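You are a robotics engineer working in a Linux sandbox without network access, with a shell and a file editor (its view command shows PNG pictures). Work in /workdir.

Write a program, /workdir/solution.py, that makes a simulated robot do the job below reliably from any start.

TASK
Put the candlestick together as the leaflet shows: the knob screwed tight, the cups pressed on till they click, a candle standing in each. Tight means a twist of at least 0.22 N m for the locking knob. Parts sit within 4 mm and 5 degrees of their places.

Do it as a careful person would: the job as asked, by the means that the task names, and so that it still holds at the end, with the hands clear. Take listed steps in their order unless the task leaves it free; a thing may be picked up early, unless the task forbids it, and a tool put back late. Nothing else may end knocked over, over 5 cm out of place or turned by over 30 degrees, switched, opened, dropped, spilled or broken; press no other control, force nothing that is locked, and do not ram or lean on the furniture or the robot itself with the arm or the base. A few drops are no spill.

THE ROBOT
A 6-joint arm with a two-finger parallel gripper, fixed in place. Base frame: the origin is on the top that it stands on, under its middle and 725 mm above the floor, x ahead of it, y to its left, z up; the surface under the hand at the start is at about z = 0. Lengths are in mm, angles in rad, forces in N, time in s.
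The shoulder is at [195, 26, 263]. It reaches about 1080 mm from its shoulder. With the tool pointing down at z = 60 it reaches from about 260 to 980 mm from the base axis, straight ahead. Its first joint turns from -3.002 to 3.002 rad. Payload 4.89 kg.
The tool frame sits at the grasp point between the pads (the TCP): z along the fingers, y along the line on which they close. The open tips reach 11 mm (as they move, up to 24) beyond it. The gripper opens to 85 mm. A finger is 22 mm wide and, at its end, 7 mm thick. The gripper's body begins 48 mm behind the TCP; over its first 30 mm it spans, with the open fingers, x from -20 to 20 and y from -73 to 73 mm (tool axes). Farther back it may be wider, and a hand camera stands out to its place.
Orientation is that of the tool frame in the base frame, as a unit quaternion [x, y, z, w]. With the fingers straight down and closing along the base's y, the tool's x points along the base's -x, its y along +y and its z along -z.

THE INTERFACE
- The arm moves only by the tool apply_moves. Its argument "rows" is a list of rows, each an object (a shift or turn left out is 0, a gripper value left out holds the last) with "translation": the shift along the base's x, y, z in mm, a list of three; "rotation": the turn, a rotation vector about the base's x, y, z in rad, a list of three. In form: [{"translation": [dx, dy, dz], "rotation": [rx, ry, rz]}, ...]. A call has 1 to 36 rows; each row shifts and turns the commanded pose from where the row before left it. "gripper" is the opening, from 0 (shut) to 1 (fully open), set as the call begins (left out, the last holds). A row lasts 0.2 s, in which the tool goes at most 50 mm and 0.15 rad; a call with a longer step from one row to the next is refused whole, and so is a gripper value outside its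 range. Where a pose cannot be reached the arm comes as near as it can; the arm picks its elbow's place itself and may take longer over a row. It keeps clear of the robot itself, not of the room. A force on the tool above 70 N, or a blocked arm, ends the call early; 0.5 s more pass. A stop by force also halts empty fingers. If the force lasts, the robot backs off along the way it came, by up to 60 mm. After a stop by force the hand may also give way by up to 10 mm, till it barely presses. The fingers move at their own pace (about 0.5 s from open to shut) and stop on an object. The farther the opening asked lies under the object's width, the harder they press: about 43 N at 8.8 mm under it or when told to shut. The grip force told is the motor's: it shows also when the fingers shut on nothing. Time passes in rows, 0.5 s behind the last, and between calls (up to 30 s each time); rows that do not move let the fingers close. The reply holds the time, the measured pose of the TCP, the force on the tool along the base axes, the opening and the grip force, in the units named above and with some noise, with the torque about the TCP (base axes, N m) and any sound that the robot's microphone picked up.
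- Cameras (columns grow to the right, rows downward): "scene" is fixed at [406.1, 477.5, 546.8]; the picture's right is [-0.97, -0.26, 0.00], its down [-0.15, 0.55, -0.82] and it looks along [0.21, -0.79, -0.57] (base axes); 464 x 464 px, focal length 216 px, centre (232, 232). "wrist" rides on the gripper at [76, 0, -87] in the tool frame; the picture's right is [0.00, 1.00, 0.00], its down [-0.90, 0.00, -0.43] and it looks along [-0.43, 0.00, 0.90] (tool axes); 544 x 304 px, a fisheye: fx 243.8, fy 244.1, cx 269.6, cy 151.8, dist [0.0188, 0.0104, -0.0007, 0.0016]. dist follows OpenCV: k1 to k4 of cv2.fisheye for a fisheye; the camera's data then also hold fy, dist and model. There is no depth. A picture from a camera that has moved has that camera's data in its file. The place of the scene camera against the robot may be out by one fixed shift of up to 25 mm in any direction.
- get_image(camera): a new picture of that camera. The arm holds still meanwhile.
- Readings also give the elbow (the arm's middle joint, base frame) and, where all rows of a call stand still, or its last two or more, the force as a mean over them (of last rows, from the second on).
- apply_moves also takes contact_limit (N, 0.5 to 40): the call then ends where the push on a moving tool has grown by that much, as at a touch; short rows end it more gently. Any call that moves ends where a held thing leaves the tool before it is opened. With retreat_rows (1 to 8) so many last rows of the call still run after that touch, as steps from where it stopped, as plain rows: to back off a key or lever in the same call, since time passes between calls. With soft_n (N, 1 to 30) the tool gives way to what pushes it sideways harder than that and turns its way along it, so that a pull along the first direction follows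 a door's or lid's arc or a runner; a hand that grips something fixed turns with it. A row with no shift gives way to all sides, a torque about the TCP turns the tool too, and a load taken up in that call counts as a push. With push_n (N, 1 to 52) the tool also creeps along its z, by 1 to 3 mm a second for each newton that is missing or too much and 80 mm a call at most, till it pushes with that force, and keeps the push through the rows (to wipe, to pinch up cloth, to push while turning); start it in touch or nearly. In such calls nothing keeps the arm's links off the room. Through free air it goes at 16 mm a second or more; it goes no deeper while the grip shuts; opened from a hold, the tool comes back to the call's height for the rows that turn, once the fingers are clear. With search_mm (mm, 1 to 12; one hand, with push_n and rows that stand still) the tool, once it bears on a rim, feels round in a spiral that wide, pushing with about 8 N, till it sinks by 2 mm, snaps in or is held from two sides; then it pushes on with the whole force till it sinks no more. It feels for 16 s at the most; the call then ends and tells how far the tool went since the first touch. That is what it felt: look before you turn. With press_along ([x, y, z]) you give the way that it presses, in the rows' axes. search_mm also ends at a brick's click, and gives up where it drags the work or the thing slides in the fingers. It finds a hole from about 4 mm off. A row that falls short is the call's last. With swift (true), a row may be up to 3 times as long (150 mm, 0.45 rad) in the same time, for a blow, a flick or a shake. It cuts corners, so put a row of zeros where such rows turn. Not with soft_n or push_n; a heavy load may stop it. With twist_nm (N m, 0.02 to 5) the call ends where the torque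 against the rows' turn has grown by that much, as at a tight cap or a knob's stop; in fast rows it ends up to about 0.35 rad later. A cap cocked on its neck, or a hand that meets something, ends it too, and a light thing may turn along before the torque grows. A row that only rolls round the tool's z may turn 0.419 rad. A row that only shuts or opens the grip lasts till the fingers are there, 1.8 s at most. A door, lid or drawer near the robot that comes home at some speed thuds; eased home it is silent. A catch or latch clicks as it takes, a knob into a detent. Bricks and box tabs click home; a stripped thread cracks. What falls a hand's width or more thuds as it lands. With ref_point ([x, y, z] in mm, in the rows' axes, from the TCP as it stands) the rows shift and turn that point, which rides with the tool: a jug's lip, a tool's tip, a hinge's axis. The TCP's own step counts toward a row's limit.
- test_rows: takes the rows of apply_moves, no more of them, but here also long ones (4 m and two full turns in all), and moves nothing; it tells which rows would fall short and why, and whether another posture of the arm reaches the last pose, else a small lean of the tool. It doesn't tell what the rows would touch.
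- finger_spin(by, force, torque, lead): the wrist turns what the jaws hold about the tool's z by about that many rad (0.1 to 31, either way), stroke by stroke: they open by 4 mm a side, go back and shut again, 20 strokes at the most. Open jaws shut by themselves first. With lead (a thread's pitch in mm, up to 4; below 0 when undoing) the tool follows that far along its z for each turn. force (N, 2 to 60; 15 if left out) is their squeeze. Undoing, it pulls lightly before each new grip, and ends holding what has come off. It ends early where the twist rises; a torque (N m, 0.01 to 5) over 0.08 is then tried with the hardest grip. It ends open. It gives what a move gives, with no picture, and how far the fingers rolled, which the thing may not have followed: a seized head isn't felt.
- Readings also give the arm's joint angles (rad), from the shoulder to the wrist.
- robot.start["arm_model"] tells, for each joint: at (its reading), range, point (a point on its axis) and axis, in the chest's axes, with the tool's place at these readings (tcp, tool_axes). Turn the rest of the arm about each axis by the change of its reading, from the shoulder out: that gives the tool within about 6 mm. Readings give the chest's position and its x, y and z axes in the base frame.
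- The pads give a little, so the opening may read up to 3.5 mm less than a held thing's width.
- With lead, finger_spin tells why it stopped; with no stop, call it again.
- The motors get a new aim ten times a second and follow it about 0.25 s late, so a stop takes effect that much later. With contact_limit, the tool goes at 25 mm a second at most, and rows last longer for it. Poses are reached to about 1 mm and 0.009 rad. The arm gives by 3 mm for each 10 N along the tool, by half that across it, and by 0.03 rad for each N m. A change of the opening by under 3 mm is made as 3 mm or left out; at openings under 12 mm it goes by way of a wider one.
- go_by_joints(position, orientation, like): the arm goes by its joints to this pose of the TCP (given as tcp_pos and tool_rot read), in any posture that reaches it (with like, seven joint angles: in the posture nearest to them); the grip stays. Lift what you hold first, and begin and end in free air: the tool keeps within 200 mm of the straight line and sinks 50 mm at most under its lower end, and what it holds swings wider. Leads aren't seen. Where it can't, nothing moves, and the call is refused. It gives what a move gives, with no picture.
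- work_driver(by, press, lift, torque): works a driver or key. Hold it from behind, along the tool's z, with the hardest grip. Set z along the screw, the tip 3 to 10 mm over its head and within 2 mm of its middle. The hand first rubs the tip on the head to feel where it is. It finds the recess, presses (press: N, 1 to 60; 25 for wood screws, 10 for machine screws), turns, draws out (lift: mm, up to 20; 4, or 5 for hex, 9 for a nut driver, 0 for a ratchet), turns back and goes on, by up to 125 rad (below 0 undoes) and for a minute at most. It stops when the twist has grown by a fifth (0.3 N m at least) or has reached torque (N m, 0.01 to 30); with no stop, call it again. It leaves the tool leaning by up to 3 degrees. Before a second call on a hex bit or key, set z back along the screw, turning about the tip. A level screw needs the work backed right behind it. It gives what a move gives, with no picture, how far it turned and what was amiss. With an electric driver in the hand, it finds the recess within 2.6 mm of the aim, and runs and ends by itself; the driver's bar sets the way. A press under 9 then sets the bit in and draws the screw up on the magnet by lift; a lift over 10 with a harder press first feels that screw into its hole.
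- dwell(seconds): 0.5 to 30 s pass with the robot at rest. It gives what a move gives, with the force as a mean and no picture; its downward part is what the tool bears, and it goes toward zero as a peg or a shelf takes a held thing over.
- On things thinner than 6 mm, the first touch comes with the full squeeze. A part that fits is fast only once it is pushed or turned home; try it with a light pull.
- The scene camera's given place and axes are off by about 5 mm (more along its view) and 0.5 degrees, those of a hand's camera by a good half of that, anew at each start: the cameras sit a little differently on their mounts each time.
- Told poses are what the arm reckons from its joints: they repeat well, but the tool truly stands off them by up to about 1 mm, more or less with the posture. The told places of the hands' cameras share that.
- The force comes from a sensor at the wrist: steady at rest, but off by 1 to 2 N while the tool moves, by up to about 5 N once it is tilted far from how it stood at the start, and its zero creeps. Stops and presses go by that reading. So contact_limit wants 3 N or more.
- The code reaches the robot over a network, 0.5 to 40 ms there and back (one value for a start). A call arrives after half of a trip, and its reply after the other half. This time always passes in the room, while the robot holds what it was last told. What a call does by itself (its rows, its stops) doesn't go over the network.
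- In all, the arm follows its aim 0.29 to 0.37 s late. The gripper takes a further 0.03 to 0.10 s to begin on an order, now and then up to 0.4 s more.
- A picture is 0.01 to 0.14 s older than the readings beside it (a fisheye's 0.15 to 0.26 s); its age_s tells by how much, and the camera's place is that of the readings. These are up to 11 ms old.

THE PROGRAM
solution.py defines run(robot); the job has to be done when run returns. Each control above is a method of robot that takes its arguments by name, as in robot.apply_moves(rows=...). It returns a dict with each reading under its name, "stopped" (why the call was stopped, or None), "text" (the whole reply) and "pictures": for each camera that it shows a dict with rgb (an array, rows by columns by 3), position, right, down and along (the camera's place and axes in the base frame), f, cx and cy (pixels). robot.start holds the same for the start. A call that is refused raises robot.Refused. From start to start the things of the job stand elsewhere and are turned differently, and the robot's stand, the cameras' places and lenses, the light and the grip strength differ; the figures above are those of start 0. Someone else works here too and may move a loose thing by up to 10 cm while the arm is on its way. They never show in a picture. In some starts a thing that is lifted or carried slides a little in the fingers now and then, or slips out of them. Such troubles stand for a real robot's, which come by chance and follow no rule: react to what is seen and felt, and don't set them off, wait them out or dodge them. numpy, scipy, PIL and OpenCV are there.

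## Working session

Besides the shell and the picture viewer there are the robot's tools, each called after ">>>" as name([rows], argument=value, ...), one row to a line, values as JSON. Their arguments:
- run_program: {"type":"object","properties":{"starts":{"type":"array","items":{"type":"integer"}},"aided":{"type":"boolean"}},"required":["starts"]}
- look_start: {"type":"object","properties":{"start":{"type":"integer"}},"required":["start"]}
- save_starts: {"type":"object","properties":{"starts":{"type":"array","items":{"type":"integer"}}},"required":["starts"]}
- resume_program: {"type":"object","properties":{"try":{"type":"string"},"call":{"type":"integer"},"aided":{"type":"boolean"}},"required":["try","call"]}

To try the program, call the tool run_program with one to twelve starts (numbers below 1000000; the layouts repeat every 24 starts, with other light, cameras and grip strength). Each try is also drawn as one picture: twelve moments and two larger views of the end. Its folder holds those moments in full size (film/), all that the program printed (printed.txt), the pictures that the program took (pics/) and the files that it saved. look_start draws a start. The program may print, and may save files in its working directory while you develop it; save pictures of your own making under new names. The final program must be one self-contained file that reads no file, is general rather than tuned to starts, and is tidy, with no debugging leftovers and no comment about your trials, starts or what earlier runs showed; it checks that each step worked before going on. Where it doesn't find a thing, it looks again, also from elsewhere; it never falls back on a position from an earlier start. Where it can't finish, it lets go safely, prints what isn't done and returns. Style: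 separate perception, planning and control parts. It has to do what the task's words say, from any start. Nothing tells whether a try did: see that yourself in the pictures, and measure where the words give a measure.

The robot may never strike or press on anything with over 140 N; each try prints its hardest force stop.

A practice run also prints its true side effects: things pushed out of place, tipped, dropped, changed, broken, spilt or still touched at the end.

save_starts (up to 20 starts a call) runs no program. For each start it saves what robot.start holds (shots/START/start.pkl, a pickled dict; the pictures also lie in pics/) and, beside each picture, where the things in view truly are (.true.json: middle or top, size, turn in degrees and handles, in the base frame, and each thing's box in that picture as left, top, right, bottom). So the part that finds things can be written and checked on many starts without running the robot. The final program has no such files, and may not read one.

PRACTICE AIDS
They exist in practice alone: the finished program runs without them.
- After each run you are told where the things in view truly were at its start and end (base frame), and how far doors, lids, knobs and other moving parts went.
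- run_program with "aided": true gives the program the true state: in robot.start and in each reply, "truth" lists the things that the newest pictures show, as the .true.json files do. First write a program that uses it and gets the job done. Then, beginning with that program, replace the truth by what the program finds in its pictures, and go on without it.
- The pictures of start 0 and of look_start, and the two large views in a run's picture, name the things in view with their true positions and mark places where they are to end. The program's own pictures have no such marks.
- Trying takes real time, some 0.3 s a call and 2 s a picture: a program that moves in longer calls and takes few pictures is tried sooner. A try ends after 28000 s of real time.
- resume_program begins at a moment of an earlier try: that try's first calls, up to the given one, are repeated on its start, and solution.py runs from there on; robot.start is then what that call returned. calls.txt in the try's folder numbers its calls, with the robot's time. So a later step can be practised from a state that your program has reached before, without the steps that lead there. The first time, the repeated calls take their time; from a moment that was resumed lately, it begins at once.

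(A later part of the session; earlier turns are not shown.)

```bash
cd /workdir && cat src/a_geometry.py src/b_shapes.py
```

```text
"""Assemble the candlestick: four arms into the foot, the knob, four cups, four candles.

Lengths are in mm and angles in rad.  A pose is a 4 x 4 matrix in the base frame.
"""
import re
from collections import deque
from dataclasses import dataclass
from functools import lru_cache
from itertools import product

import cv2
import numpy as np
from scipy.ndimage import gaussian_filter, maximum_filter
from scipy.spatial.transform import Rotation

# ======================================================================================
# Geometry
# ======================================================================================

EX, EY, UP = np.eye(3)
deg = np.radians


def frame(rotation=None, position=(0, 0, 0)):
    pose = np.eye(4)
    if rotation is not None:
        pose[:3, :3] = rotation
    pose[:3, 3] = position
    return pose


def turn(vector):
    return Rotation.from_rotvec(vector).as_matrix()


def turn_vector(rotation):
    return Rotation.from_matrix(rotation).as_rotvec()


def upright(x, y, z=0.0, yaw=0.0):
    return frame(turn(yaw * UP), (x, y, z))


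def shifted(pose, shift):
    return frame(pose[:3, :3], pose[:3, 3] + shift)


def turned(pose, vector, about=None):
    """The pose turned by a rotation vector about a point (its own origin by default)."""
    about = pose[:3, 3] if about is None else about
    rotation = turn(vector)
    return frame(rotation @ pose[:3, :3], about + rotation @ (pose[:3, 3] - about))


def inverse(pose):
    return frame(pose[:3, :3].T, -pose[:3, :3].T @ pose[:3, 3])


def carry(pose, points):
    return np.asarray(points, float) @ pose[:3, :3].T + pose[:3, 3]


def unit(vectors):
    return vectors / (np.linalg.norm(vectors, axis=-1, keepdims=True) + 1e-12)


def norm(vector):
    return float(np.linalg.norm(vector))


def wrap(angle):
    return (angle + np.pi) % (2 * np.pi) - np.pi


def bearing(vector):
    return float(np.arctan2(vector[1], vector[0]))


def level(yaw):
    return np.array([np.cos(yaw), np.sin(yaw), 0.0])


def angle_between(a, b):
    return float(np.arccos(np.clip(unit(a) @ unit(b), -1, 1)))


def alike(first, second, distance):
    """Whether two poses are within a distance of each other and turned much the same."""
    return norm(first[:3, 3] - second[:3, 3]) < distance and norm(first[:3, :3] - second[:3, :3]) < 0.3


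def tilt_of(pose):
    return angle_between(pose[:3, 2], UP)


def straightened(pose, about=None):
    """The pose turned the shortest way so that its z points up."""
    return turned(pose, unit(np.cross(pose[:3, 2], UP)) * tilt_of(pose), about)


def pointing_down(heading, lean=0.0):
    """Tool rotation with the camera facing the heading; a lean swings the tips that way too."""
    return turn(heading * UP) @ turn(-lean * EY) @ np.diag([-1.0, 1.0, -1.0])


# ======================================================================================
# Shapes of the kit, of what stands round it, and of the hand
# ======================================================================================
# A shape tells how far points are from it.  The kit's shapes also give sample points on the
# edges that an eye may see, as rows of (point, tangent, outward direction of an outline).
# A "solid" is a pair of a shape and its pose.

FOOT_TOP, STUD_TOP = 101.0, 115.0
ARM_TOP, PEG_RADIUS = 102.0, 109.7      # an arm's frame is that of the foot it hangs in
CUP_FLOOR = 15.2
PAD_HALF = 11.0


def edge_rows(points, tangents, outward):
    points = np.atleast_2d(points)
    return np.hstack([points, np.broadcast_to(tangents, points.shape),
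                      np.broadcast_to(outward, points.shape)])


def line_edge(start, end, outward=(0, 0, 0), spacing=3.0, margin=1.8):
    start, end = np.array(start, float), np.array(end, float)
    length = norm(end - start)
    count = max(1, round((length - 2 * margin) / spacing) + 1)
    along = np.linspace(margin, length - margin, count) if count > 1 else np.array([length / 2])
    tangent = (end - start) / length
    return edge_rows(start + along[:, None] * tangent, tangent, outward)


def turned_rows(rows, pose):
    """Edge samples given in a frame, expressed in the frame that holds this pose."""
    return np.c_[carry(pose, rows[:, :3]), (rows[:, 3:].reshape(-1, 3) @ pose[:3, :3].T).reshape(-1, 6)]


def box_distance(*offsets):
    """Signed distance from a box, from how far a point is beyond each pair of its faces."""
    return np.sqrt(sum(np.maximum(offset, 0) ** 2 for offset in offsets)) + np.minimum(np.max(offsets, axis=0), 0)


class Outline:
    """A closed plane outline, counter-clockwise, with a table of signed distances."""

    def __init__(self, corners):
        self.corners = np.array(corners, float)
        sides = unit(np.roll(self.corners, -1, axis=0) - self.corners)
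        self.normals = np.c_[sides[:, 1], -sides[:, 0]]
        self.sharp = (self.normals * np.roll(self.normals, 1, axis=0)).sum(1) < np.cos(deg(38))
        self.cell = max(0.25, np.ptp(self.corners, axis=0).max() / 600)
        self.low, self.high = self.corners.min(0) - 40, self.corners.max(0) + 40
        inner = np.zeros(np.ceil((self.high - self.low) / self.cell).astype(int)[::-1] + 2, np.uint8)
        cv2.fillPoly(inner, [np.round((self.corners - self.low) / self.cell).astype(np.int32)], 1)
        outside, inside = (cv2.distanceTransform(a, cv2.DIST_L2, 5) for a in (1 - inner, inner))
        self.table = (outside - inside + inner) * self.cell

    def distance(self, u, v):
        a, b = np.clip(u, self.low[0], self.high[0]), np.clip(v, self.low[1], self.high[1])
        rows, columns = ((c - low) / self.cell + 0.5 for c, low in ((b, self.low[1]), (a, self.low[0])))
        return self.table[rows.astype(int), columns.astype(int)] + np.hypot(u - a, v - b)


class Shape:
    """A shape that is spanned by its corners and has its colour above the height bare.

    It looks the same again after a turn about z by period (0: after any turn).
    """

    def __init__(self, corners, colour=None, period=2 * np.pi, bare=-np.inf):
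        self.corners, self.colour, self.period, self.bare = np.array(corners, float), colour, period, bare
        self.middle = (self.corners.min(0) + self.corners.max(0)) / 2
        self.reach = float(np.linalg.norm(self.corners - self.middle, axis=1).max()) + 1

    def holds(self, points):
        return self.distance(points) < -0.3

    def underside(self, pose):
        return float(carry(pose, self.corners)[:, 2].min())

    @lru_cache(maxsize=None)
    def filling(self, spacing):
        """Points on a grid that fill the shape."""
        axes = [np.linspace(low, high, int((high - low) / spacing) + 2)
                for low, high in zip(self.corners.min(0), self.corners.max(0))]
        points = np.stack(np.meshgrid(*[(a[1:] + a[:-1]) / 2 for a in axes]), axis=-1).reshape(-1, 3)
        return points[self.distance(points) < spacing / 4]


class Slab(Shape):
    """An outline in the x-z plane, with a thickness along y."""

    def __init__(self, corners, thickness, colour=None, period=2 * np.pi):
        self.outline, self.half = Outline(corners), thickness / 2
        super().__init__([(x, y, z) for x, z in corners for y in (-self.half, self.half)], colour, period)

    def distance(self, points):
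        return box_distance(self.outline.distance(points[..., 0], points[..., 2]), np.abs(points[..., 1]) - self.half)

    @lru_cache(maxsize=None)
    def _creases(self):
        """Edge samples with the normals of the two faces that meet there, and if sharply."""
        corners, normals = (np.insert(a, 1, 0, axis=1) for a in (self.outline.corners, self.outline.normals))
        side, creases = self.half * EY, []
        for k, (corner, following) in enumerate(zip(corners, np.roll(corners, -1, axis=0))):
            creases += [(line_edge(corner + s * side, following + s * side, spacing=3.5), normals[k], s * EY, True)
                        for s in (1, -1)]
            creases.append((line_edge(corner - side, corner + side, spacing=1.0, margin=2.0),
                            normals[k - 1], normals[k], self.outline.sharp[k]))
        counts = [len(crease[0]) for crease in creases]
        rows, *faces = zip(*creases)
        return np.vstack(rows), *(np.repeat(values, counts, axis=0) for values in faces)

    def edges(self, eye):
        rows, first, second, sharp = self._creases()
        facing = np.array([(normals * unit(eye - rows[:, :3])).sum(1) for normals in (first, second)])
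        rim = (facing.max(0) > 0.1) & (facing.min(0) <= 0)
        return np.c_[rows[:, :6], (first + second) * rim[:, None]][rim | sharp & (facing.min(0) > 0)]


class Lathe(Shape):
    """A body of revolution about z, from its (radius, z) profile; faint corners show only as outlines."""

    def __init__(self, profile, colour=None, faint=(), spacing=3.0, bare=-np.inf):
        self.profile, self.faint, self.spacing = np.array(profile, float), faint, spacing
        self.outline = Outline(profile + [(-r, z) for r, z in profile[-2:0:-1]])
        corners = [r * level(k * np.pi / 6) + z * UP for r, z in profile[1:-1] for k in range(12)]
        super().__init__(corners, colour, 0.0, bare)

    def distance(self, points):
        return self.outline.distance(np.hypot(points[..., 0], points[..., 1]), points[..., 2])

    def edges(self, eye):
        return np.vstack([part(k, eye) for k in range(1, len(self.profile) - 1) for part in (self._ring, self._flanks)])

    def _ring(self, k, eye):
        radius, z = self.profile[k]
        angles = np.linspace(0, 2 * np.pi, max(12, int(2 * np.pi * radius / self.spacing)), False)
        radial = np.c_[np.cos(angles), np.sin(angles), 0 * angles]
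        points = radius * radial + z * UP
        normals = [n[0] * radial + n[1] * UP for n in self.outline.normals[k - 1:k + 1]]
        facing = np.array([(n * unit(eye - points)).sum(1) for n in normals])
        rim = (facing.max(0) > 0) & (facing.min(0) <= 0)
        crease = (facing.min(0) > 0) & self.outline.sharp[k] & (k not in self.faint)
        tangents = np.c_[-radial[:, 1], radial[:, 0], 0 * angles]
        return edge_rows(points, tangents, (normals[0] + normals[1]) * rim[:, None])[rim | crease]

    def _flanks(self, k, eye):
        (r0, z0), (r1, z1) = self.profile[k:k + 2]
        rows = [np.zeros((0, 9))]
        if z1 - z0 > 2.4:
            cosine = (r0 + (r1 - r0) / (z1 - z0) * (eye[2] - z0)) / (norm(eye[:2]) + 1e-9)
            for side in (1, -1) if abs(cosine) < 0.9 else ():
                radial = level(bearing(eye) + side * np.arccos(cosine))
                rows.append(line_edge(r0 * radial + z0 * UP, r1 * radial + z1 * UP, radial))
        return np.vstack(rows)


class Union(Shape):
    """Several solids taken as one shape."""

    def __init__(self, solids, colour=None):
        self.solids = solids
        super().__init__(np.vstack([carry(pose, shape.corners) for shape, pose in solids]), colour)

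    def distance(self, points):
        return np.min([shape.distance(carry(inverse(pose), points)) for shape, pose in self.solids], axis=0)

    def edges(self, eye):
        return np.vstack([turned_rows(shape.edges(carry(inverse(pose), eye)), pose) for shape, pose in self.solids])


class FootShape(Shape):
    """A round plate, a neck, and a square box with a slot in each wall round the stud."""

    OUTER, INNER, SLOT, SILL, FLOOR = 28.0, 20.0, 5.5, 80.0, 50.0
    plate = Lathe([(0, 0), (72, 0), (72, 10.4), (0, 10.4)], 'black', faint=(1, 2), spacing=7.0)
    core = Lathe([(0, 10), (23, 10), (14, 25), (14, 56), (4, 56), (4, STUD_TOP), (0, STUD_TOP)])

    def __init__(self):
        a, b, g = self.OUTER, self.INNER, self.SLOT
        corners = [(a, g), (a, a), (g, a), (g, b), (b, b), (b, g)]
        quarter = np.vstack([line_edge((*p, FOOT_TOP), (*q, FOOT_TOP), spacing=2.5)
                             for p, q in zip(corners, corners[1:] + corners[:1])])
        self.top = np.vstack([turned_rows(quarter, upright(0, 0, 0, k * np.pi / 2)) for k in range(4)])
        super().__init__(np.vstack([self.plate.corners, self.core.corners]), 'black', np.pi / 2)

    def distance(self, points):
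        x, y, z = np.abs(points[..., 0]), np.abs(points[..., 1]), points[..., 2]
        box = box_distance(x - self.OUTER, y - self.OUTER, np.maximum(self.FLOOR - z, z - FOOT_TOP))
        hollow = np.maximum(np.minimum(self.INNER - np.maximum(x, y), z - self.FLOOR - 6),
                            np.minimum(self.SLOT - np.minimum(x, y), z - self.SILL))
        return np.min([np.maximum(box, hollow), self.plate.distance(points), self.core.distance(points)], axis=0)

    def edges(self, eye):
        return np.vstack([self.top, self.plate.edges(eye)])


class HandShape(Shape):
    """What the fingers and their links hide from the hand's camera, a little oversize."""

    def __init__(self, width):
        self.half, self.tip = width / 2, tip_reach(width)
        super().__init__(list(product((-21, 21), (-self.half - 62, self.half + 62), (-75, self.tip + 2))))

    def holds(self, points):
        x, y, back = np.abs(points[..., 0]), np.abs(points[..., 1]), self.tip - points[..., 2]
        pads = (x < 12.5) & (y > self.half - 1.2) & (y < self.half + 10 + 0.25 * back) & (back > -1.5) & (back < 45)
        gap = min(self.half - 1.2, 9)
        inner = np.interp(back, [36, 52, 71, 72], [self.half - 1.2, max(self.half - 8, gap), gap, -1])
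        outer = np.interp(back, [36, 52, 100], [self.half + 30, self.half + 42, 75])
        return pads | (x < 21) & (y > inner) & (y < outer) & (back > 36) & (back < 100)

    def distance(self, points):
        return np.where(self.holds(points), -1.0, 10.0)


class Beyond(Shape):
    """All the space outside the hull of some places on the table, from a little way beyond it."""

    def __init__(self, places):
        self.outline = Outline(cv2.convexHull(np.array(places, np.float32))[:, 0])
        super().__init__([(-1e4, -1e4, 0), (1e4, 1e4, 0)])

    def distance(self, points):
        return 25 - self.outline.distance(points[..., 0], points[..., 1])


def tip_reach(width):
    """How far the finger tips lie beyond the TCP at this opening."""
    return 24.0 - 13.0 * (max(width, 0.0) / 85.0) ** 2.2


@lru_cache(maxsize=None)
def hand_shape(width):
    return HandShape(width)


@lru_cache(maxsize=None)
def hand_balls(width):
    """Balls (x, y, z, radius) in the tool's frame that fill the hand; the far ones are oversize."""
    half, tip = width / 2, tip_reach(width)
    finger = [(x * PAD_HALF, half + y, tip, 0.0) for x in (-1, 1) for y in (0, 7)]
    for back in (4, 10, 17, 24, 31):
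        radius = 3.3 + 0.1 * back
        finger += [(x * (PAD_HALF - radius), half + radius, tip - back, radius) for x in (-1, 0, 1)]
    finger += [(0, half + 14, tip - 52, 19), (0, 0.6 * half + 32, tip - 75, 23), (0, 50, -80, 26), (0, 18, -68, 24)]
    body = [(0, 0, -112, 48), (0, 0, -155, 48), (0, 0, -200, 52), (76, 0, -90, 28), (60, 0, -118, 32), (-50, 0, -100, 33)]
    return np.vstack([finger, np.array(finger) * [1, -1, 1, 1], body])


def block(length, width, height, colour=None):
    return Slab([(-length / 2, 0), (length / 2, 0), (length / 2, height), (-length / 2, height)], width, colour, np.pi)


def post(radius, height, colour=None):
    return Lathe([(0, 0), (radius, 0), (radius, height), (0, height)], colour)


FOOT = FootShape()
ARM = Union([(Slab([(10.5, 58), (19.5, 58), (19.5, 80), (28.5, 80), (28.5, 58), (85, 58), (98, 61), (108, 68),
                    (115, 78), (119, 90), (120, 96), (120, 102), (100, 102), (97.3, 91.5), (95, 85.5), (90.5, 81.3),
                    (84, 79.5), (58, 79.5), (52, 81), (47.5, 84.7), (44.3, 92), (41.5, 102), (10.5, 102)], 10.0),
              np.eye(4)),
             (Lathe([(0, 101), (4, 101), (4, 112.3), (3, 114), (0, 114)], faint=(1, 2, 3), spacing=1.6),
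              upright(110, 0))], 'blue')
KNOB = Lathe([(0, 0), (23, 0), (23, 3.9), (11.6, 3.9), (11.6, 13), (16.2, 17.5), (16.2, 33), (10.8, 39.1), (0, 39.1)],
             'red', faint=(3, 5), bare=12.5)
CUP = Lathe([(0, 0), (7.5, 0), (7.5, 12), (19.8, 15.6), (19.8, 16.4), (13, 15.3), (13, 33), (13.4, 34.9),
             (11.5, 35.2), (11, 32), (11, CUP_FLOOR), (0, CUP_FLOOR)], 'yellow', faint=(2, 4, 5, 9, 10))
CANDLE = Lathe([(0, 0), (8.6, 0), (10.1, 3.3), (10.2, 81), (9.2, 85.5), (7, 92), (4.5, 94.5), (1.5, 96), (0, 96)], 'yellow')

ARM_RACK, CANDLE_RACK, CUP_RACK = block(120, 165, 22, 'rack'), block(200, 60, 28, 'wood'), block(220, 54, 14, 'wood')
MUG = post(55, 110, 'teal')
LEAFLET = Union([(Slab([(-98, 0), (-80, 0), (70, 265), (52, 265)], 420), np.eye(4)),       # the sheet faces -x
                 (Slab([(-98, 0), (100, 0), (100, 265), (52, 265)], 340), np.eye(4))])
WALL = Slab([(170, 0), (400, 0), (400, 1200), (170, 1200)], 900)        # in the leaflet's frame
STAND = [(block(300, 444, 33), upright(0, 0, 68)), (post(80, 330), upright(60, 0)), (post(45, 900), upright(-95, -165))]
```

```bash
cd /workdir && cat src/c_world.py src/d_camera.py
```

```text
# ======================================================================================
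# The kit, and what is believed about the table
# ======================================================================================

SPARE = 18.0          # how much wider than a part the fingers open


@dataclass(eq=False)
class Grip:
    pose: np.ndarray      # the tool in the part's frame
    width: float
    cost: float
    family: tuple         # shared by grips that differ only by a turn about a round part's axis


def grips(x, height, width, depths, pitches, spins=None, cost=0.0, centred=False):
    """Grips round an upright line through x, with the pads above a height or centred on it.

    The tips pass the line by one of the depths, of which the first is the best.
    """
    found = []
    for (rank, depth), pitch in product(enumerate(depths), pitches):
        rise = 0.0 if centred else depth * np.cos(deg(pitch)) + PAD_HALF * abs(np.sin(deg(pitch)))
        for spin in range(0, 360, 15) if spins is None else spins:
            rotation = pointing_down(deg(spin), deg(pitch))
            pose = frame(rotation, (x, 0, height + rise) + (depth - tip_reach(width)) * rotation[:, 2])
            found.append(Grip(pose, width, cost + 8 * rank ** 2 + 0.4 * abs(pitch) + 6 * bool(pitch),
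                              (x, depth, pitch, spins and spin, width)))
    return found


def corner_grips(x, height, width, cost):
    """Grips across an upright of an arm that lies flat: a corner of each pad reaches down beside it."""
    found = []
    for spin, side, pitch in product((90, 270), (1, -1), (45, 50, 55, 60, 65)):
        rotation = pointing_down(deg(spin), side * deg(pitch))
        corner = rotation @ (-side * PAD_HALF, 0, tip_reach(width))
        pose = frame(rotation, (x, 3.6 * np.sign(rotation[1, 2]), height) - corner)
        found.append(Grip(pose, width, cost + 0.5 * abs(pitch - 55), (x, side * pitch, spin)))
    return found


def flat_grips(x, height, slant, width, cost):
    """Grips from above across a limb of an arm that lies flat; the jaws close at a slant to the arm's length."""
    found, across = [], turn(deg(slant) * EY) @ EX
    for side, face, pitch, depth in product((1, -1), (1, -1), (0, 15, -15, 30, -30), (3.4, 0.0)):
        jaws, down = side * across, face * EY
        rotation = turn(deg(pitch) * across) @ np.c_[np.cross(jaws, down), jaws, down]
        back = tip_reach(width) + (PAD_HALF * abs(np.sin(deg(pitch))) - depth) / np.cos(deg(pitch))
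        found.append(Grip(frame(rotation, (x, 0, height) - back * rotation[:, 2]), width,
                          cost + abs(pitch) + 10 * (3.4 - depth), (x, slant, side, face, pitch, depth)))
    return found


def clear_of(shape, choice):
    """Those grips in which the fingers pass the part when open, and meet it only with their pads when shut."""
    def gap(grip, opening):
        balls = hand_balls(round(opening))
        return (shape.distance(carry(grip.pose, balls[:, :3])) - balls[:, 3]).min()

    return [grip for grip in choice if gap(grip, grip.width + SPARE) > 1.8 and gap(grip, grip.width) > -3]


@dataclass(eq=False, repr=False)
class Kind:
    name: str
    shape: Shape
    grips: list
    rests: tuple          # the tilts in which it can lie on the table
    holder: Shape         # the rack that it comes in ...
    raised: float         # ... and the height of its underside there
    carrier: 'Kind'       # what it is mounted on; None for the foot
    seats: list           # its places, each in the frame of its carrier
    entry: float          # how far above its seat it first meets the carrier
    slack: float          # how far above its seat it may stop when it has entered
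    hover: float          # how far above its seat both can be seen well
    most_lean: float      # how far the hand may lean in mounting it


PITCHES = range(-80, 81, 10)
STEEP = [side * pitch for side in (1, -1) for pitch in range(60, 141, 10)]      # for a part that is on its side or head
ARMS = Kind('arm', ARM,
            [grip for x, spin in product((45, 55, 66), (0, 180))
             for grip in grips(x, 70.5, 10.0, (20,), range(-40, 41, 10), (spin,), 0.6 * (x - 45) + spin / 15)]
            + grips(28, 81.5, 35.0, (5, 2), range(-50, 51, 10), (90, 270))
            + corner_grips(27, 96, 33.0, 60) + corner_grips(109.5, 98, 21.0, 70)
            + clear_of(ARM, flat_grips(70, 68.75, 90, 21.5, 30) + flat_grips(99.3, 74.6, 38, 22.0, 90)
                       + flat_grips(108.3, 92, 14, 21.0, 80) + flat_grips(27, 92, 0, 33.0, 80)),
            (deg(90), deg(-90)), ARM_RACK, 12.0, None, [upright(0, 0, 0, k * np.pi / 2) for k in range(4)],
            entry=44, slack=4.5, hover=66, most_lean=deg(32))
KNOBS = Kind('knob', KNOB, grips(0, 13.5, 32.3, (11, 6, 2), PITCHES) + grips(0, 2.0, 46.0, (9,), STEEP, cost=60, centred=True),
             (deg(103), deg(180)), None, 0.0, None, [upright(0, 0, ARM_TOP)],
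             entry=14, slack=11, hover=45, most_lean=deg(6))
CUPS = Kind('cup', CUP, grips(0, 17.4, 26.9, (10, 5, 2), PITCHES) + grips(0, 15.0, 39.0, (9,), STEEP, cost=60, centred=True),
            (deg(50), deg(107), deg(180)), CUP_RACK, 14.0, ARMS, [upright(PEG_RADIUS, 0, ARM_TOP + 0.5)] * 4,
            entry=15, slack=4.5, hover=52, most_lean=deg(23))
CANDLES = Kind('candle', CANDLE,
               grips(0, 42.5, 19.8, (20, 8, 0), PITCHES) + grips(0, 35.0, 19.8, (15, 0), STEEP, cost=90, centred=True),
               (deg(90),), CANDLE_RACK, 6.0, CUPS, [upright(0, 0, CUP_FLOOR)] * 4,
               entry=21, slack=5, hover=55, most_lean=deg(62))
KINDS = ARMS, KNOBS, CUPS, CANDLES      # in the leaflet's order


def resting(shape, place, yaw=0.0, tilt=0.0, height=0.0, spin=0.0):
    """The pose of a shape that is rolled by tilt, has its middle over a place and its underside at a height."""
    rotation = turn(yaw * UP) @ turn(tilt * EX) @ turn(spin * UP)
    middle = rotation @ shape.middle
    return frame(rotation, (place[0] - middle[0], place[1] - middle[1], height - shape.underside(frame(rotation))))


@dataclass(eq=False)
class Part:
    kind: Kind
    pose: np.ndarray
    sure: bool = True     # False while only its rough place is known

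    @property
    def solid(self):
        return self.kind.shape, self.pose

    @property
    def middle(self):
        return carry(self.pose, self.kind.shape.middle)


class World:
    """Where the fixtures, the foot, the loose parts and the mounted parts are believed to be."""

    def __init__(self):
        self.fixtures = {}      # shape: pose
        self.holders = {}       # shape: pose
        self.foot = None
        self.loose = []
        self.mounted = {}       # (kind, index): pose in the foot's frame
        self.chart = None       # the last view of the whole table
        self.table_seen = False
        self.beyond = Beyond(list(product((-135, 265), (-201, 201))))       # where a wall may stand

    def widen_table(self, places):
        """Take these places (x, y) as part of the table; at first, only the ground under the robot is."""
        self.beyond, self.table_seen = Beyond(np.vstack([self.beyond.outline.corners, places])), True

    def placed(self, kind, index):
        """The solid of a mounted part, or of the foot."""
        return (FOOT, self.foot) if kind is None else (kind.shape, self.foot @ self.mounted[kind, index])

    def seat(self, kind, index):
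        return straightened(self.placed(kind.carrier, index)[1] @ kind.seats[index])

    def move_foot(self, pose):
        """Put the foot at this pose, and all that is mounted right on its seat."""
        self.foot = pose
        for place in self.mounted:
            self.mounted[place] = inverse(pose) @ self.seat(*place)

    def free_seats(self, kind):
        return [index for index in range(len(kind.seats)) if (kind, index) not in self.mounted]

    def due(self):
        """The kind of part that is to be mounted next."""
        return next((kind for kind in KINDS if self.free_seats(kind)), None)

    def loose_parts(self, kind):
        return [part for part in self.loose if part.kind is kind]

    def forget(self, *parts):
        self.loose = [part for part in self.loose if part not in parts]

    def surroundings(self):
        return STAND + list(self.fixtures.items())

    def candlestick(self, left_out=()):
        """The solids of the foot and of what is mounted, but for a (kind, index) place."""
        places = [] if self.foot is None else [(None, 0), *self.mounted]
        return [self.placed(*place) for place in places if place != left_out]

    def top(self):
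        """The height of the candlestick as it is by now."""
        return max((carry(pose, shape.corners)[:, 2].max() for shape, pose in self.candlestick()), default=STUD_TOP)

    def solids(self, *left_out):
        """All that is known, but for some loose parts."""
        return (self.surroundings() + list(self.holders.items()) + self.candlestick()
                + [part.solid for part in self.loose if part not in left_out])

    def obstacles(self, *left_out):
        """All that the arm has to keep clear of, but for some loose parts."""
        return self.solids(*left_out) + [(self.beyond, np.eye(4))] * self.table_seen

    def neighbours(self, part, reach):
        """The other loose parts within reach of this one, nearest first."""
        near = [other for other in self.loose if other is not part and norm(other.middle - part.middle) < reach]
        return sorted(near, key=lambda other: norm(other.middle - part.middle))


# ======================================================================================
# Perception: pictures, and fitting shapes to them
# ======================================================================================

CAMERA_AT = np.array([76.3, 0.0, -86.3])
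CAMERA_PITCH = deg(25.5)
CAMERA_MOUNT = frame(turn(-CAMERA_PITCH * EY) @ turn(np.pi / 2 * UP), CAMERA_AT)
MOUNT_DOUBT = np.array([3.0, 3.0, 5.0, 0.008, 0.008, 0.008])


def sample(image, pixels):
    """Image values at (column, row) positions of any leading shape."""
    pixels = np.asarray(pixels, np.float32)
    flat = pixels.reshape(-1, 2)
    padded = np.vstack([flat, np.zeros((-len(flat) % 512 + 512, 2), np.float32)]).reshape(-1, 512, 2)
    values = cv2.remap(image, padded, None, cv2.INTER_LINEAR, borderMode=cv2.BORDER_REPLICATE)
    return values.reshape(-1, *image.shape[2:])[:len(flat)].reshape(*pixels.shape[:-1], *image.shape[2:])


def ramp(values, low, high):
    return np.clip((values - low) / (high - low), 0, 1)


def tones_of(image):
    """Red over green, green over blue, and green, as logarithms."""
    red, green, blue = np.moveaxis(np.log(image + 4), -1, 0)
    return np.stack([red - green, green - blue, green], axis=-1)


def colour_maps(tones):
    """How much each pixel looks like each material, from its tones against the table's hue."""
    a, b, light = np.moveaxis(tones, -1, 0)
    table = ramp(np.hypot(a - 0.01, 0.7 * (b - 0.01)), 0.075, 0.045)
    light = light - np.median(light[table > 0.5] if table.sum() > 500 else light)
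    blue = ramp(-a - b, 0.36, 0.58) * ramp(-b, 0.15, 0.25) * ramp(light, 0.25, 0.0)
    red = ramp(a - np.abs(b), 0.2, 0.4)
    yellow = ramp(b - 0.8 * a, 0.14, 0.3) * ramp(b, 0.1, 0.2)
    wood = ramp(a, 0.07, 0.13) * (1 - yellow) * (1 - red)
    grey = ramp(-a - b, 0.55, 0.35)
    return {'table': table * ramp(light, -1.2, -0.8), 'blue': blue, 'red': red, 'yellow': yellow, 'wood': wood,
            'rack': np.maximum(wood, blue), 'teal': ramp(-a - np.abs(b), 0.15, 0.3),
            'black': grey * ramp(-a - b, 0.08, 0.15) * ramp(light, -0.3, -0.5),
            'paper': grey * ramp(-a - b, 0.04, 0.09) * ramp(light, -0.3, -0.05)}


class Optics:
    """What has been learnt about one camera: its mounting error and the table's hue in it."""

    def __init__(self):
        self.error = np.eye(4)
        self.cast = np.zeros(3, np.float32)

    def learn_cast(self, views, centre):
        """Take the commonest hue on the table round this point as the table's."""
        points = np.array([(centre[0] + x, centre[1] + y, 0.0) for x, y in product(range(-240, 241, 12), repeat=2)])
        hues = np.vstack([tones_of(sample(view.smooth, view.project(points[view.sees(points)])))[:, :2]
                          for view in views])
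        company = (np.linalg.norm(hues[::4, None] - hues[::4], axis=2) < 0.03).sum(1)
        common = hues[::4][company.argmax()]
        self.cast[:2] = np.median(hues[np.linalg.norm(hues - common, axis=1) < 0.05], axis=0)


class View:
    """One picture with its camera; a wrist picture also knows the tool's pose and opening."""

    def __init__(self, picture, optics, width=None):
        self.optics = optics
        self.rgb = np.asarray(picture['rgb'])
        axes = np.array([picture['right'], picture['down'], picture['along']], float).T
        self.told = frame(Rotation.from_matrix(axes).as_matrix(), picture['position'])
        self.focal = np.array([picture['f'], picture.get('fy', picture['f'])], float)
        self.centre = np.array([picture['cx'], picture['cy']], float)
        self.fisheye = picture.get('model') == 'fisheye'
        self.distortion = np.r_[np.asarray(picture.get('dist', np.zeros(4)))[3::-1], 1.0]
        self.smooth = cv2.GaussianBlur(self.rgb.astype(np.float32), (0, 0), 0.7)
        self.tool = self.told @ inverse(CAMERA_MOUNT)
        self.own_parts = [] if width is None else [(hand_shape(round(width)), self.tool)]
        self._colours = None

    @property
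    def pose(self):
        return self.told @ self.optics.error

    @property
    def eye(self):
        return self.pose[:3, 3]

    def lens(self, local):
        """Pixels of points that are given in the camera's axes."""
        radius = np.hypot(local[..., 0], local[..., 1]) + 1e-9
        angle = np.arctan2(radius, local[..., 2])
        if self.fisheye:
            angle = np.minimum(angle, 1.7)
            bent = angle * np.polyval(self.distortion, angle ** 2)
        else:
            bent = np.tan(np.minimum(angle, 1.5))
        return local[..., :2] * (bent / radius)[..., None] * self.focal + self.centre

    def project(self, points):
        return self.lens(carry(inverse(self.pose), points))

    def in_frame(self, pixels, margin=3):
        rows, columns = self.rgb.shape[:2]
        inside = (pixels > margin).all(-1) & (pixels < [columns - 1 - margin, rows - 1 - margin]).all(-1)
        if self.fisheye:
            inside &= np.linalg.norm(pixels - self.centre, axis=-1) < columns / 2 - 6
        return inside

    def hidden(self, points, solids):
        """Which points have the hand or one of the (shape, pose) solids in front of them."""
        hidden = np.zeros(len(points), bool)
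        rays, ranges = unit(self.eye - points), np.linalg.norm(self.eye - points, axis=1)
        for shape, pose in self.own_parts + list(solids):
            offset = carry(pose, shape.middle) - points
            nearest = (offset * rays).sum(1)
            near = np.flatnonzero((np.linalg.norm(offset - nearest[:, None] * rays, axis=1) < shape.reach) & ~hidden)
            steps = nearest[near, None] + np.arange(-shape.reach, shape.reach, max(1.2, shape.reach ** 2 / 12000))
            ray, step = np.nonzero((steps > 0.8) & (steps < ranges[near, None] - 20))
            if len(ray):
                probes = points[near[ray]] + steps[ray, step, None] * rays[near[ray]]
                hidden[near[ray[shape.holds(carry(inverse(pose), probes))]]] = True
        return hidden

    def sees(self, points, solids=()):
        seen = self.in_frame(self.project(points))
        seen[seen] = ~self.hidden(points[seen], solids)
        return seen

    def cover(self, mask, solids):
        """Clear the pixels that the solids take up in a mask of the picture's size."""
        for shape, pose in solids:
            spacing = max(3, round(shape.reach / 25))
            points = carry(pose, shape.filling(spacing))
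            pixels = self.project(points)
            radii = 1 + 0.75 * spacing * self.focal[0] / np.maximum(np.linalg.norm(points - self.eye, axis=1), 30)
            near = (np.abs(pixels - self.centre) < self.centre + 20).all(1)
            for pixel, radius in zip(np.round(pixels[near]).astype(int).tolist(), radii[near].round().astype(int).tolist()):
                cv2.circle(mask, pixel, radius, 0, -1)

    def field(self):
        """A mask of the pixels that show the room."""
        mask = self.in_frame(np.dstack(np.indices(self.rgb.shape[:2])[::-1])).astype(np.float32)
        self.cover(mask, self.own_parts)
        return mask

    def colour(self, name):
        if self._colours is None:
            self._colours = colour_maps(tones_of(self.smooth) - self.optics.cast)
        return self._colours[name]


class Edges:
    """The edge samples of a shape that one view can see."""

    def __init__(self, view, shape, pose, others=()):
        rows = shape.edges(carry(inverse(pose), view.eye))
        points = carry(pose, rows[:, :3])
        pixels = view.project(points)
        tangents = view.project(points + rows[:, 3:6] @ pose[:3, :3].T) - pixels
        scale = view.focal[0] / np.linalg.norm(points - view.eye, axis=1)
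        keep = view.in_frame(pixels) & (np.linalg.norm(tangents, axis=1) > 0.25 * scale) & (points[:, 2] > -3)
        keep[keep] = ~view.hidden(points[keep], [(shape, pose), *others])
        self.view, self.colour, self.local, self.pixels = view, shape.colour, rows[keep, :3], pixels[keep]
        self.normals = unit(tangents[keep]) @ np.array([[0.0, 1.0], [-1.0, 0.0]])
        outward = view.project(points[keep] + rows[keep, 6:] @ pose[:3, :3].T) - self.pixels
        self.outline = rows[keep, 6:].any(1)
        self.normals[(outward * self.normals).sum(1) < 0] *= -1

    def find(self, window):
        """Look across each sample for a colour step; sets targets and found."""
        offsets = np.arange(-window - 1, window + 1.01, 0.25)
        across = self.pixels[:, None] + offsets[:, None] * self.normals[:, None]
        along = self.normals[:, None, ::-1] * [1, -1]
        profile = sum(sample(self.view.smooth, across + k * along) for k in (-1, 0, 1)) / 3
        step = np.linalg.norm(profile[:, 4:] - profile[:, :-4], axis=2)
        offsets, before, here, after = offsets[3:-3], step[:, :-2], step[:, 1:-1], step[:, 2:]
        merit = np.where((here >= before) & (here > after), here * np.exp(-0.5 * (offsets / window) ** 2), 0)
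        inner, outer = (sample(self.view.colour(self.colour), across[:, 3:-3] + k * self.normals[:, None]) for k in (-2, 2))
        ending = self.outline[:, None] * np.maximum(inner - outer, 0) * (window > 2.5)
        best = np.arange(len(merit)), (merit * (1 + 3 * ending)).argmax(1)
        curve = np.minimum(before[best] - 2 * here[best] + after[best], -1e-6)
        self.offsets = offsets[best[1]] + np.clip(0.125 * (before[best] - after[best]) / curve, -0.2, 0.2)
        self.targets = self.pixels + self.offsets[:, None] * self.normals
        self.strength = np.clip((merit[best] - 2.5) / 9, 0, 1)
        return self

    def tints(self):
        """How much the picture has the shape's colour just inside its outline."""
        return sample(self.view.colour(self.colour), (self.pixels - 1.8 * self.normals)[self.outline])

    def linearise(self, pose, pivot):
        """Misses in pixels, and their rates by a (shift, turn) of the shape and of the camera."""
        camera = self.view.pose
        points = carry(pose, self.local)
        local = carry(inverse(camera), points)
        pixels = self.view.lens(local)
        rate = np.stack([((self.view.lens(local + 0.01 * e) - pixels) * self.normals).sum(1) / 0.01
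                         for e in np.eye(3)], axis=1)
        world = rate @ camera[:3, :3].T
        misses = ((self.targets - pixels) * self.normals).sum(1)
        return misses, np.c_[world, np.cross(points - pivot, world)], -np.c_[rate, np.cross(local, rate)]


@dataclass
class Fit:
    pose: np.ndarray
    quality: float    # the share of edge samples that lie on an edge, lessened where the colour is wrong


def best_of(fits):
    return max(fits, key=lambda fit: fit.quality)


def fit_shape(shape, pose, views, doubt, others=(), windows=(4, 2.5, 1.5, 1.5), axes=None,
              pivot=None, calibrate=False):
    """Fit a shape's pose to the edges in the views.

    doubt gives the prior spread of the shift along and the turn about the given axes (the
    base's by default) at the pivot.  With calibrate, the camera's mounting is fitted too.
    """
    basis = np.kron(np.eye(2), np.eye(3) if axes is None else axes)
    pivot = shape.middle if pivot is None else pivot
    spread = np.r_[doubt, MOUNT_DOUBT if calibrate else np.zeros(6)] + 1e-6
    optics = views[0].optics
    total = np.r_[np.zeros(6), optics.error[:3, 3], turn_vector(optics.error[:3, :3])] * calibrate
    for window in windows:
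        edges = [Edges(view, shape, pose, others).find(window) for view in views]
        strength = np.concatenate([e.strength for e in edges])
        if len(strength) < 8:
            return Fit(pose, 0.0)
        for scale in (window / 2, window / 4, window / 4, window / 5):
            about = carry(pose, pivot)
            misses, by_shape, by_camera = map(np.concatenate, zip(*(e.linearise(pose, about) for e in edges)))
            rates = np.c_[by_shape @ basis, by_camera] * spread
            weights = strength / (1 + (misses / scale) ** 2) / 0.7 ** 2
            step = spread * np.linalg.solve(rates.T @ (rates * weights[:, None]) + np.eye(12),
                                            rates.T @ (weights * misses) - total / spread)
            total += step
            move = basis @ step[:6]
            pose = shifted(turned(pose, move[3:], about), move[:3])
            if calibrate:
                optics.error = optics.error @ frame(turn(step[9:]), step[6:9])
    share = np.sum((np.abs(misses) < 0.8) & (strength > 0.1)) / (len(misses) + 4)
    tints = np.concatenate([e.tints() for e in edges])
    return Fit(pose, float(share * ramp(tints.sum() / (len(tints) + 1), 0.05, 0.35)))


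def best_fit(shape, guesses, views, doubt, others=(), windows=(8, 5, 3, 2), **options):
    """Try each guess, and polish those that come out best."""
    fits = sorted((fit_shape(shape, guess, views, doubt, others, windows, **options) for guess in guesses),
                  key=lambda fit: -fit.quality)
    return best_of(fit_shape(shape, fit.pose, views, doubt, others, (2.5, 1.5, 1.5), **options) for fit in fits[:3])


def calibrate_on_foot(views, guess):
    """Fit the hand camera's mounting, and the foot's pose, to views of the foot from several sides."""
    plate = fit_shape(FOOT.plate, guess, views, [10, 10, 0.3, 0, 0, 0], [(post(40, FOOT_TOP), guess)],
                      (20, 14, 8, 5, 3, 2), calibrate=True)
    guesses = [turned(plate.pose, deg(yaw) * UP) for yaw in range(0, 90, 9)]
    rough = best_fit(FOOT, guesses, views, [2, 2, 0.1, 0, 0, 0.1], windows=(6, 4, 3))
    return fit_shape(FOOT, rough.pose, views, [3, 3, 0.3, 0, 0, 0.1], windows=(6, 4, 3, 2, 1.5, 1.5), calibrate=True)
```

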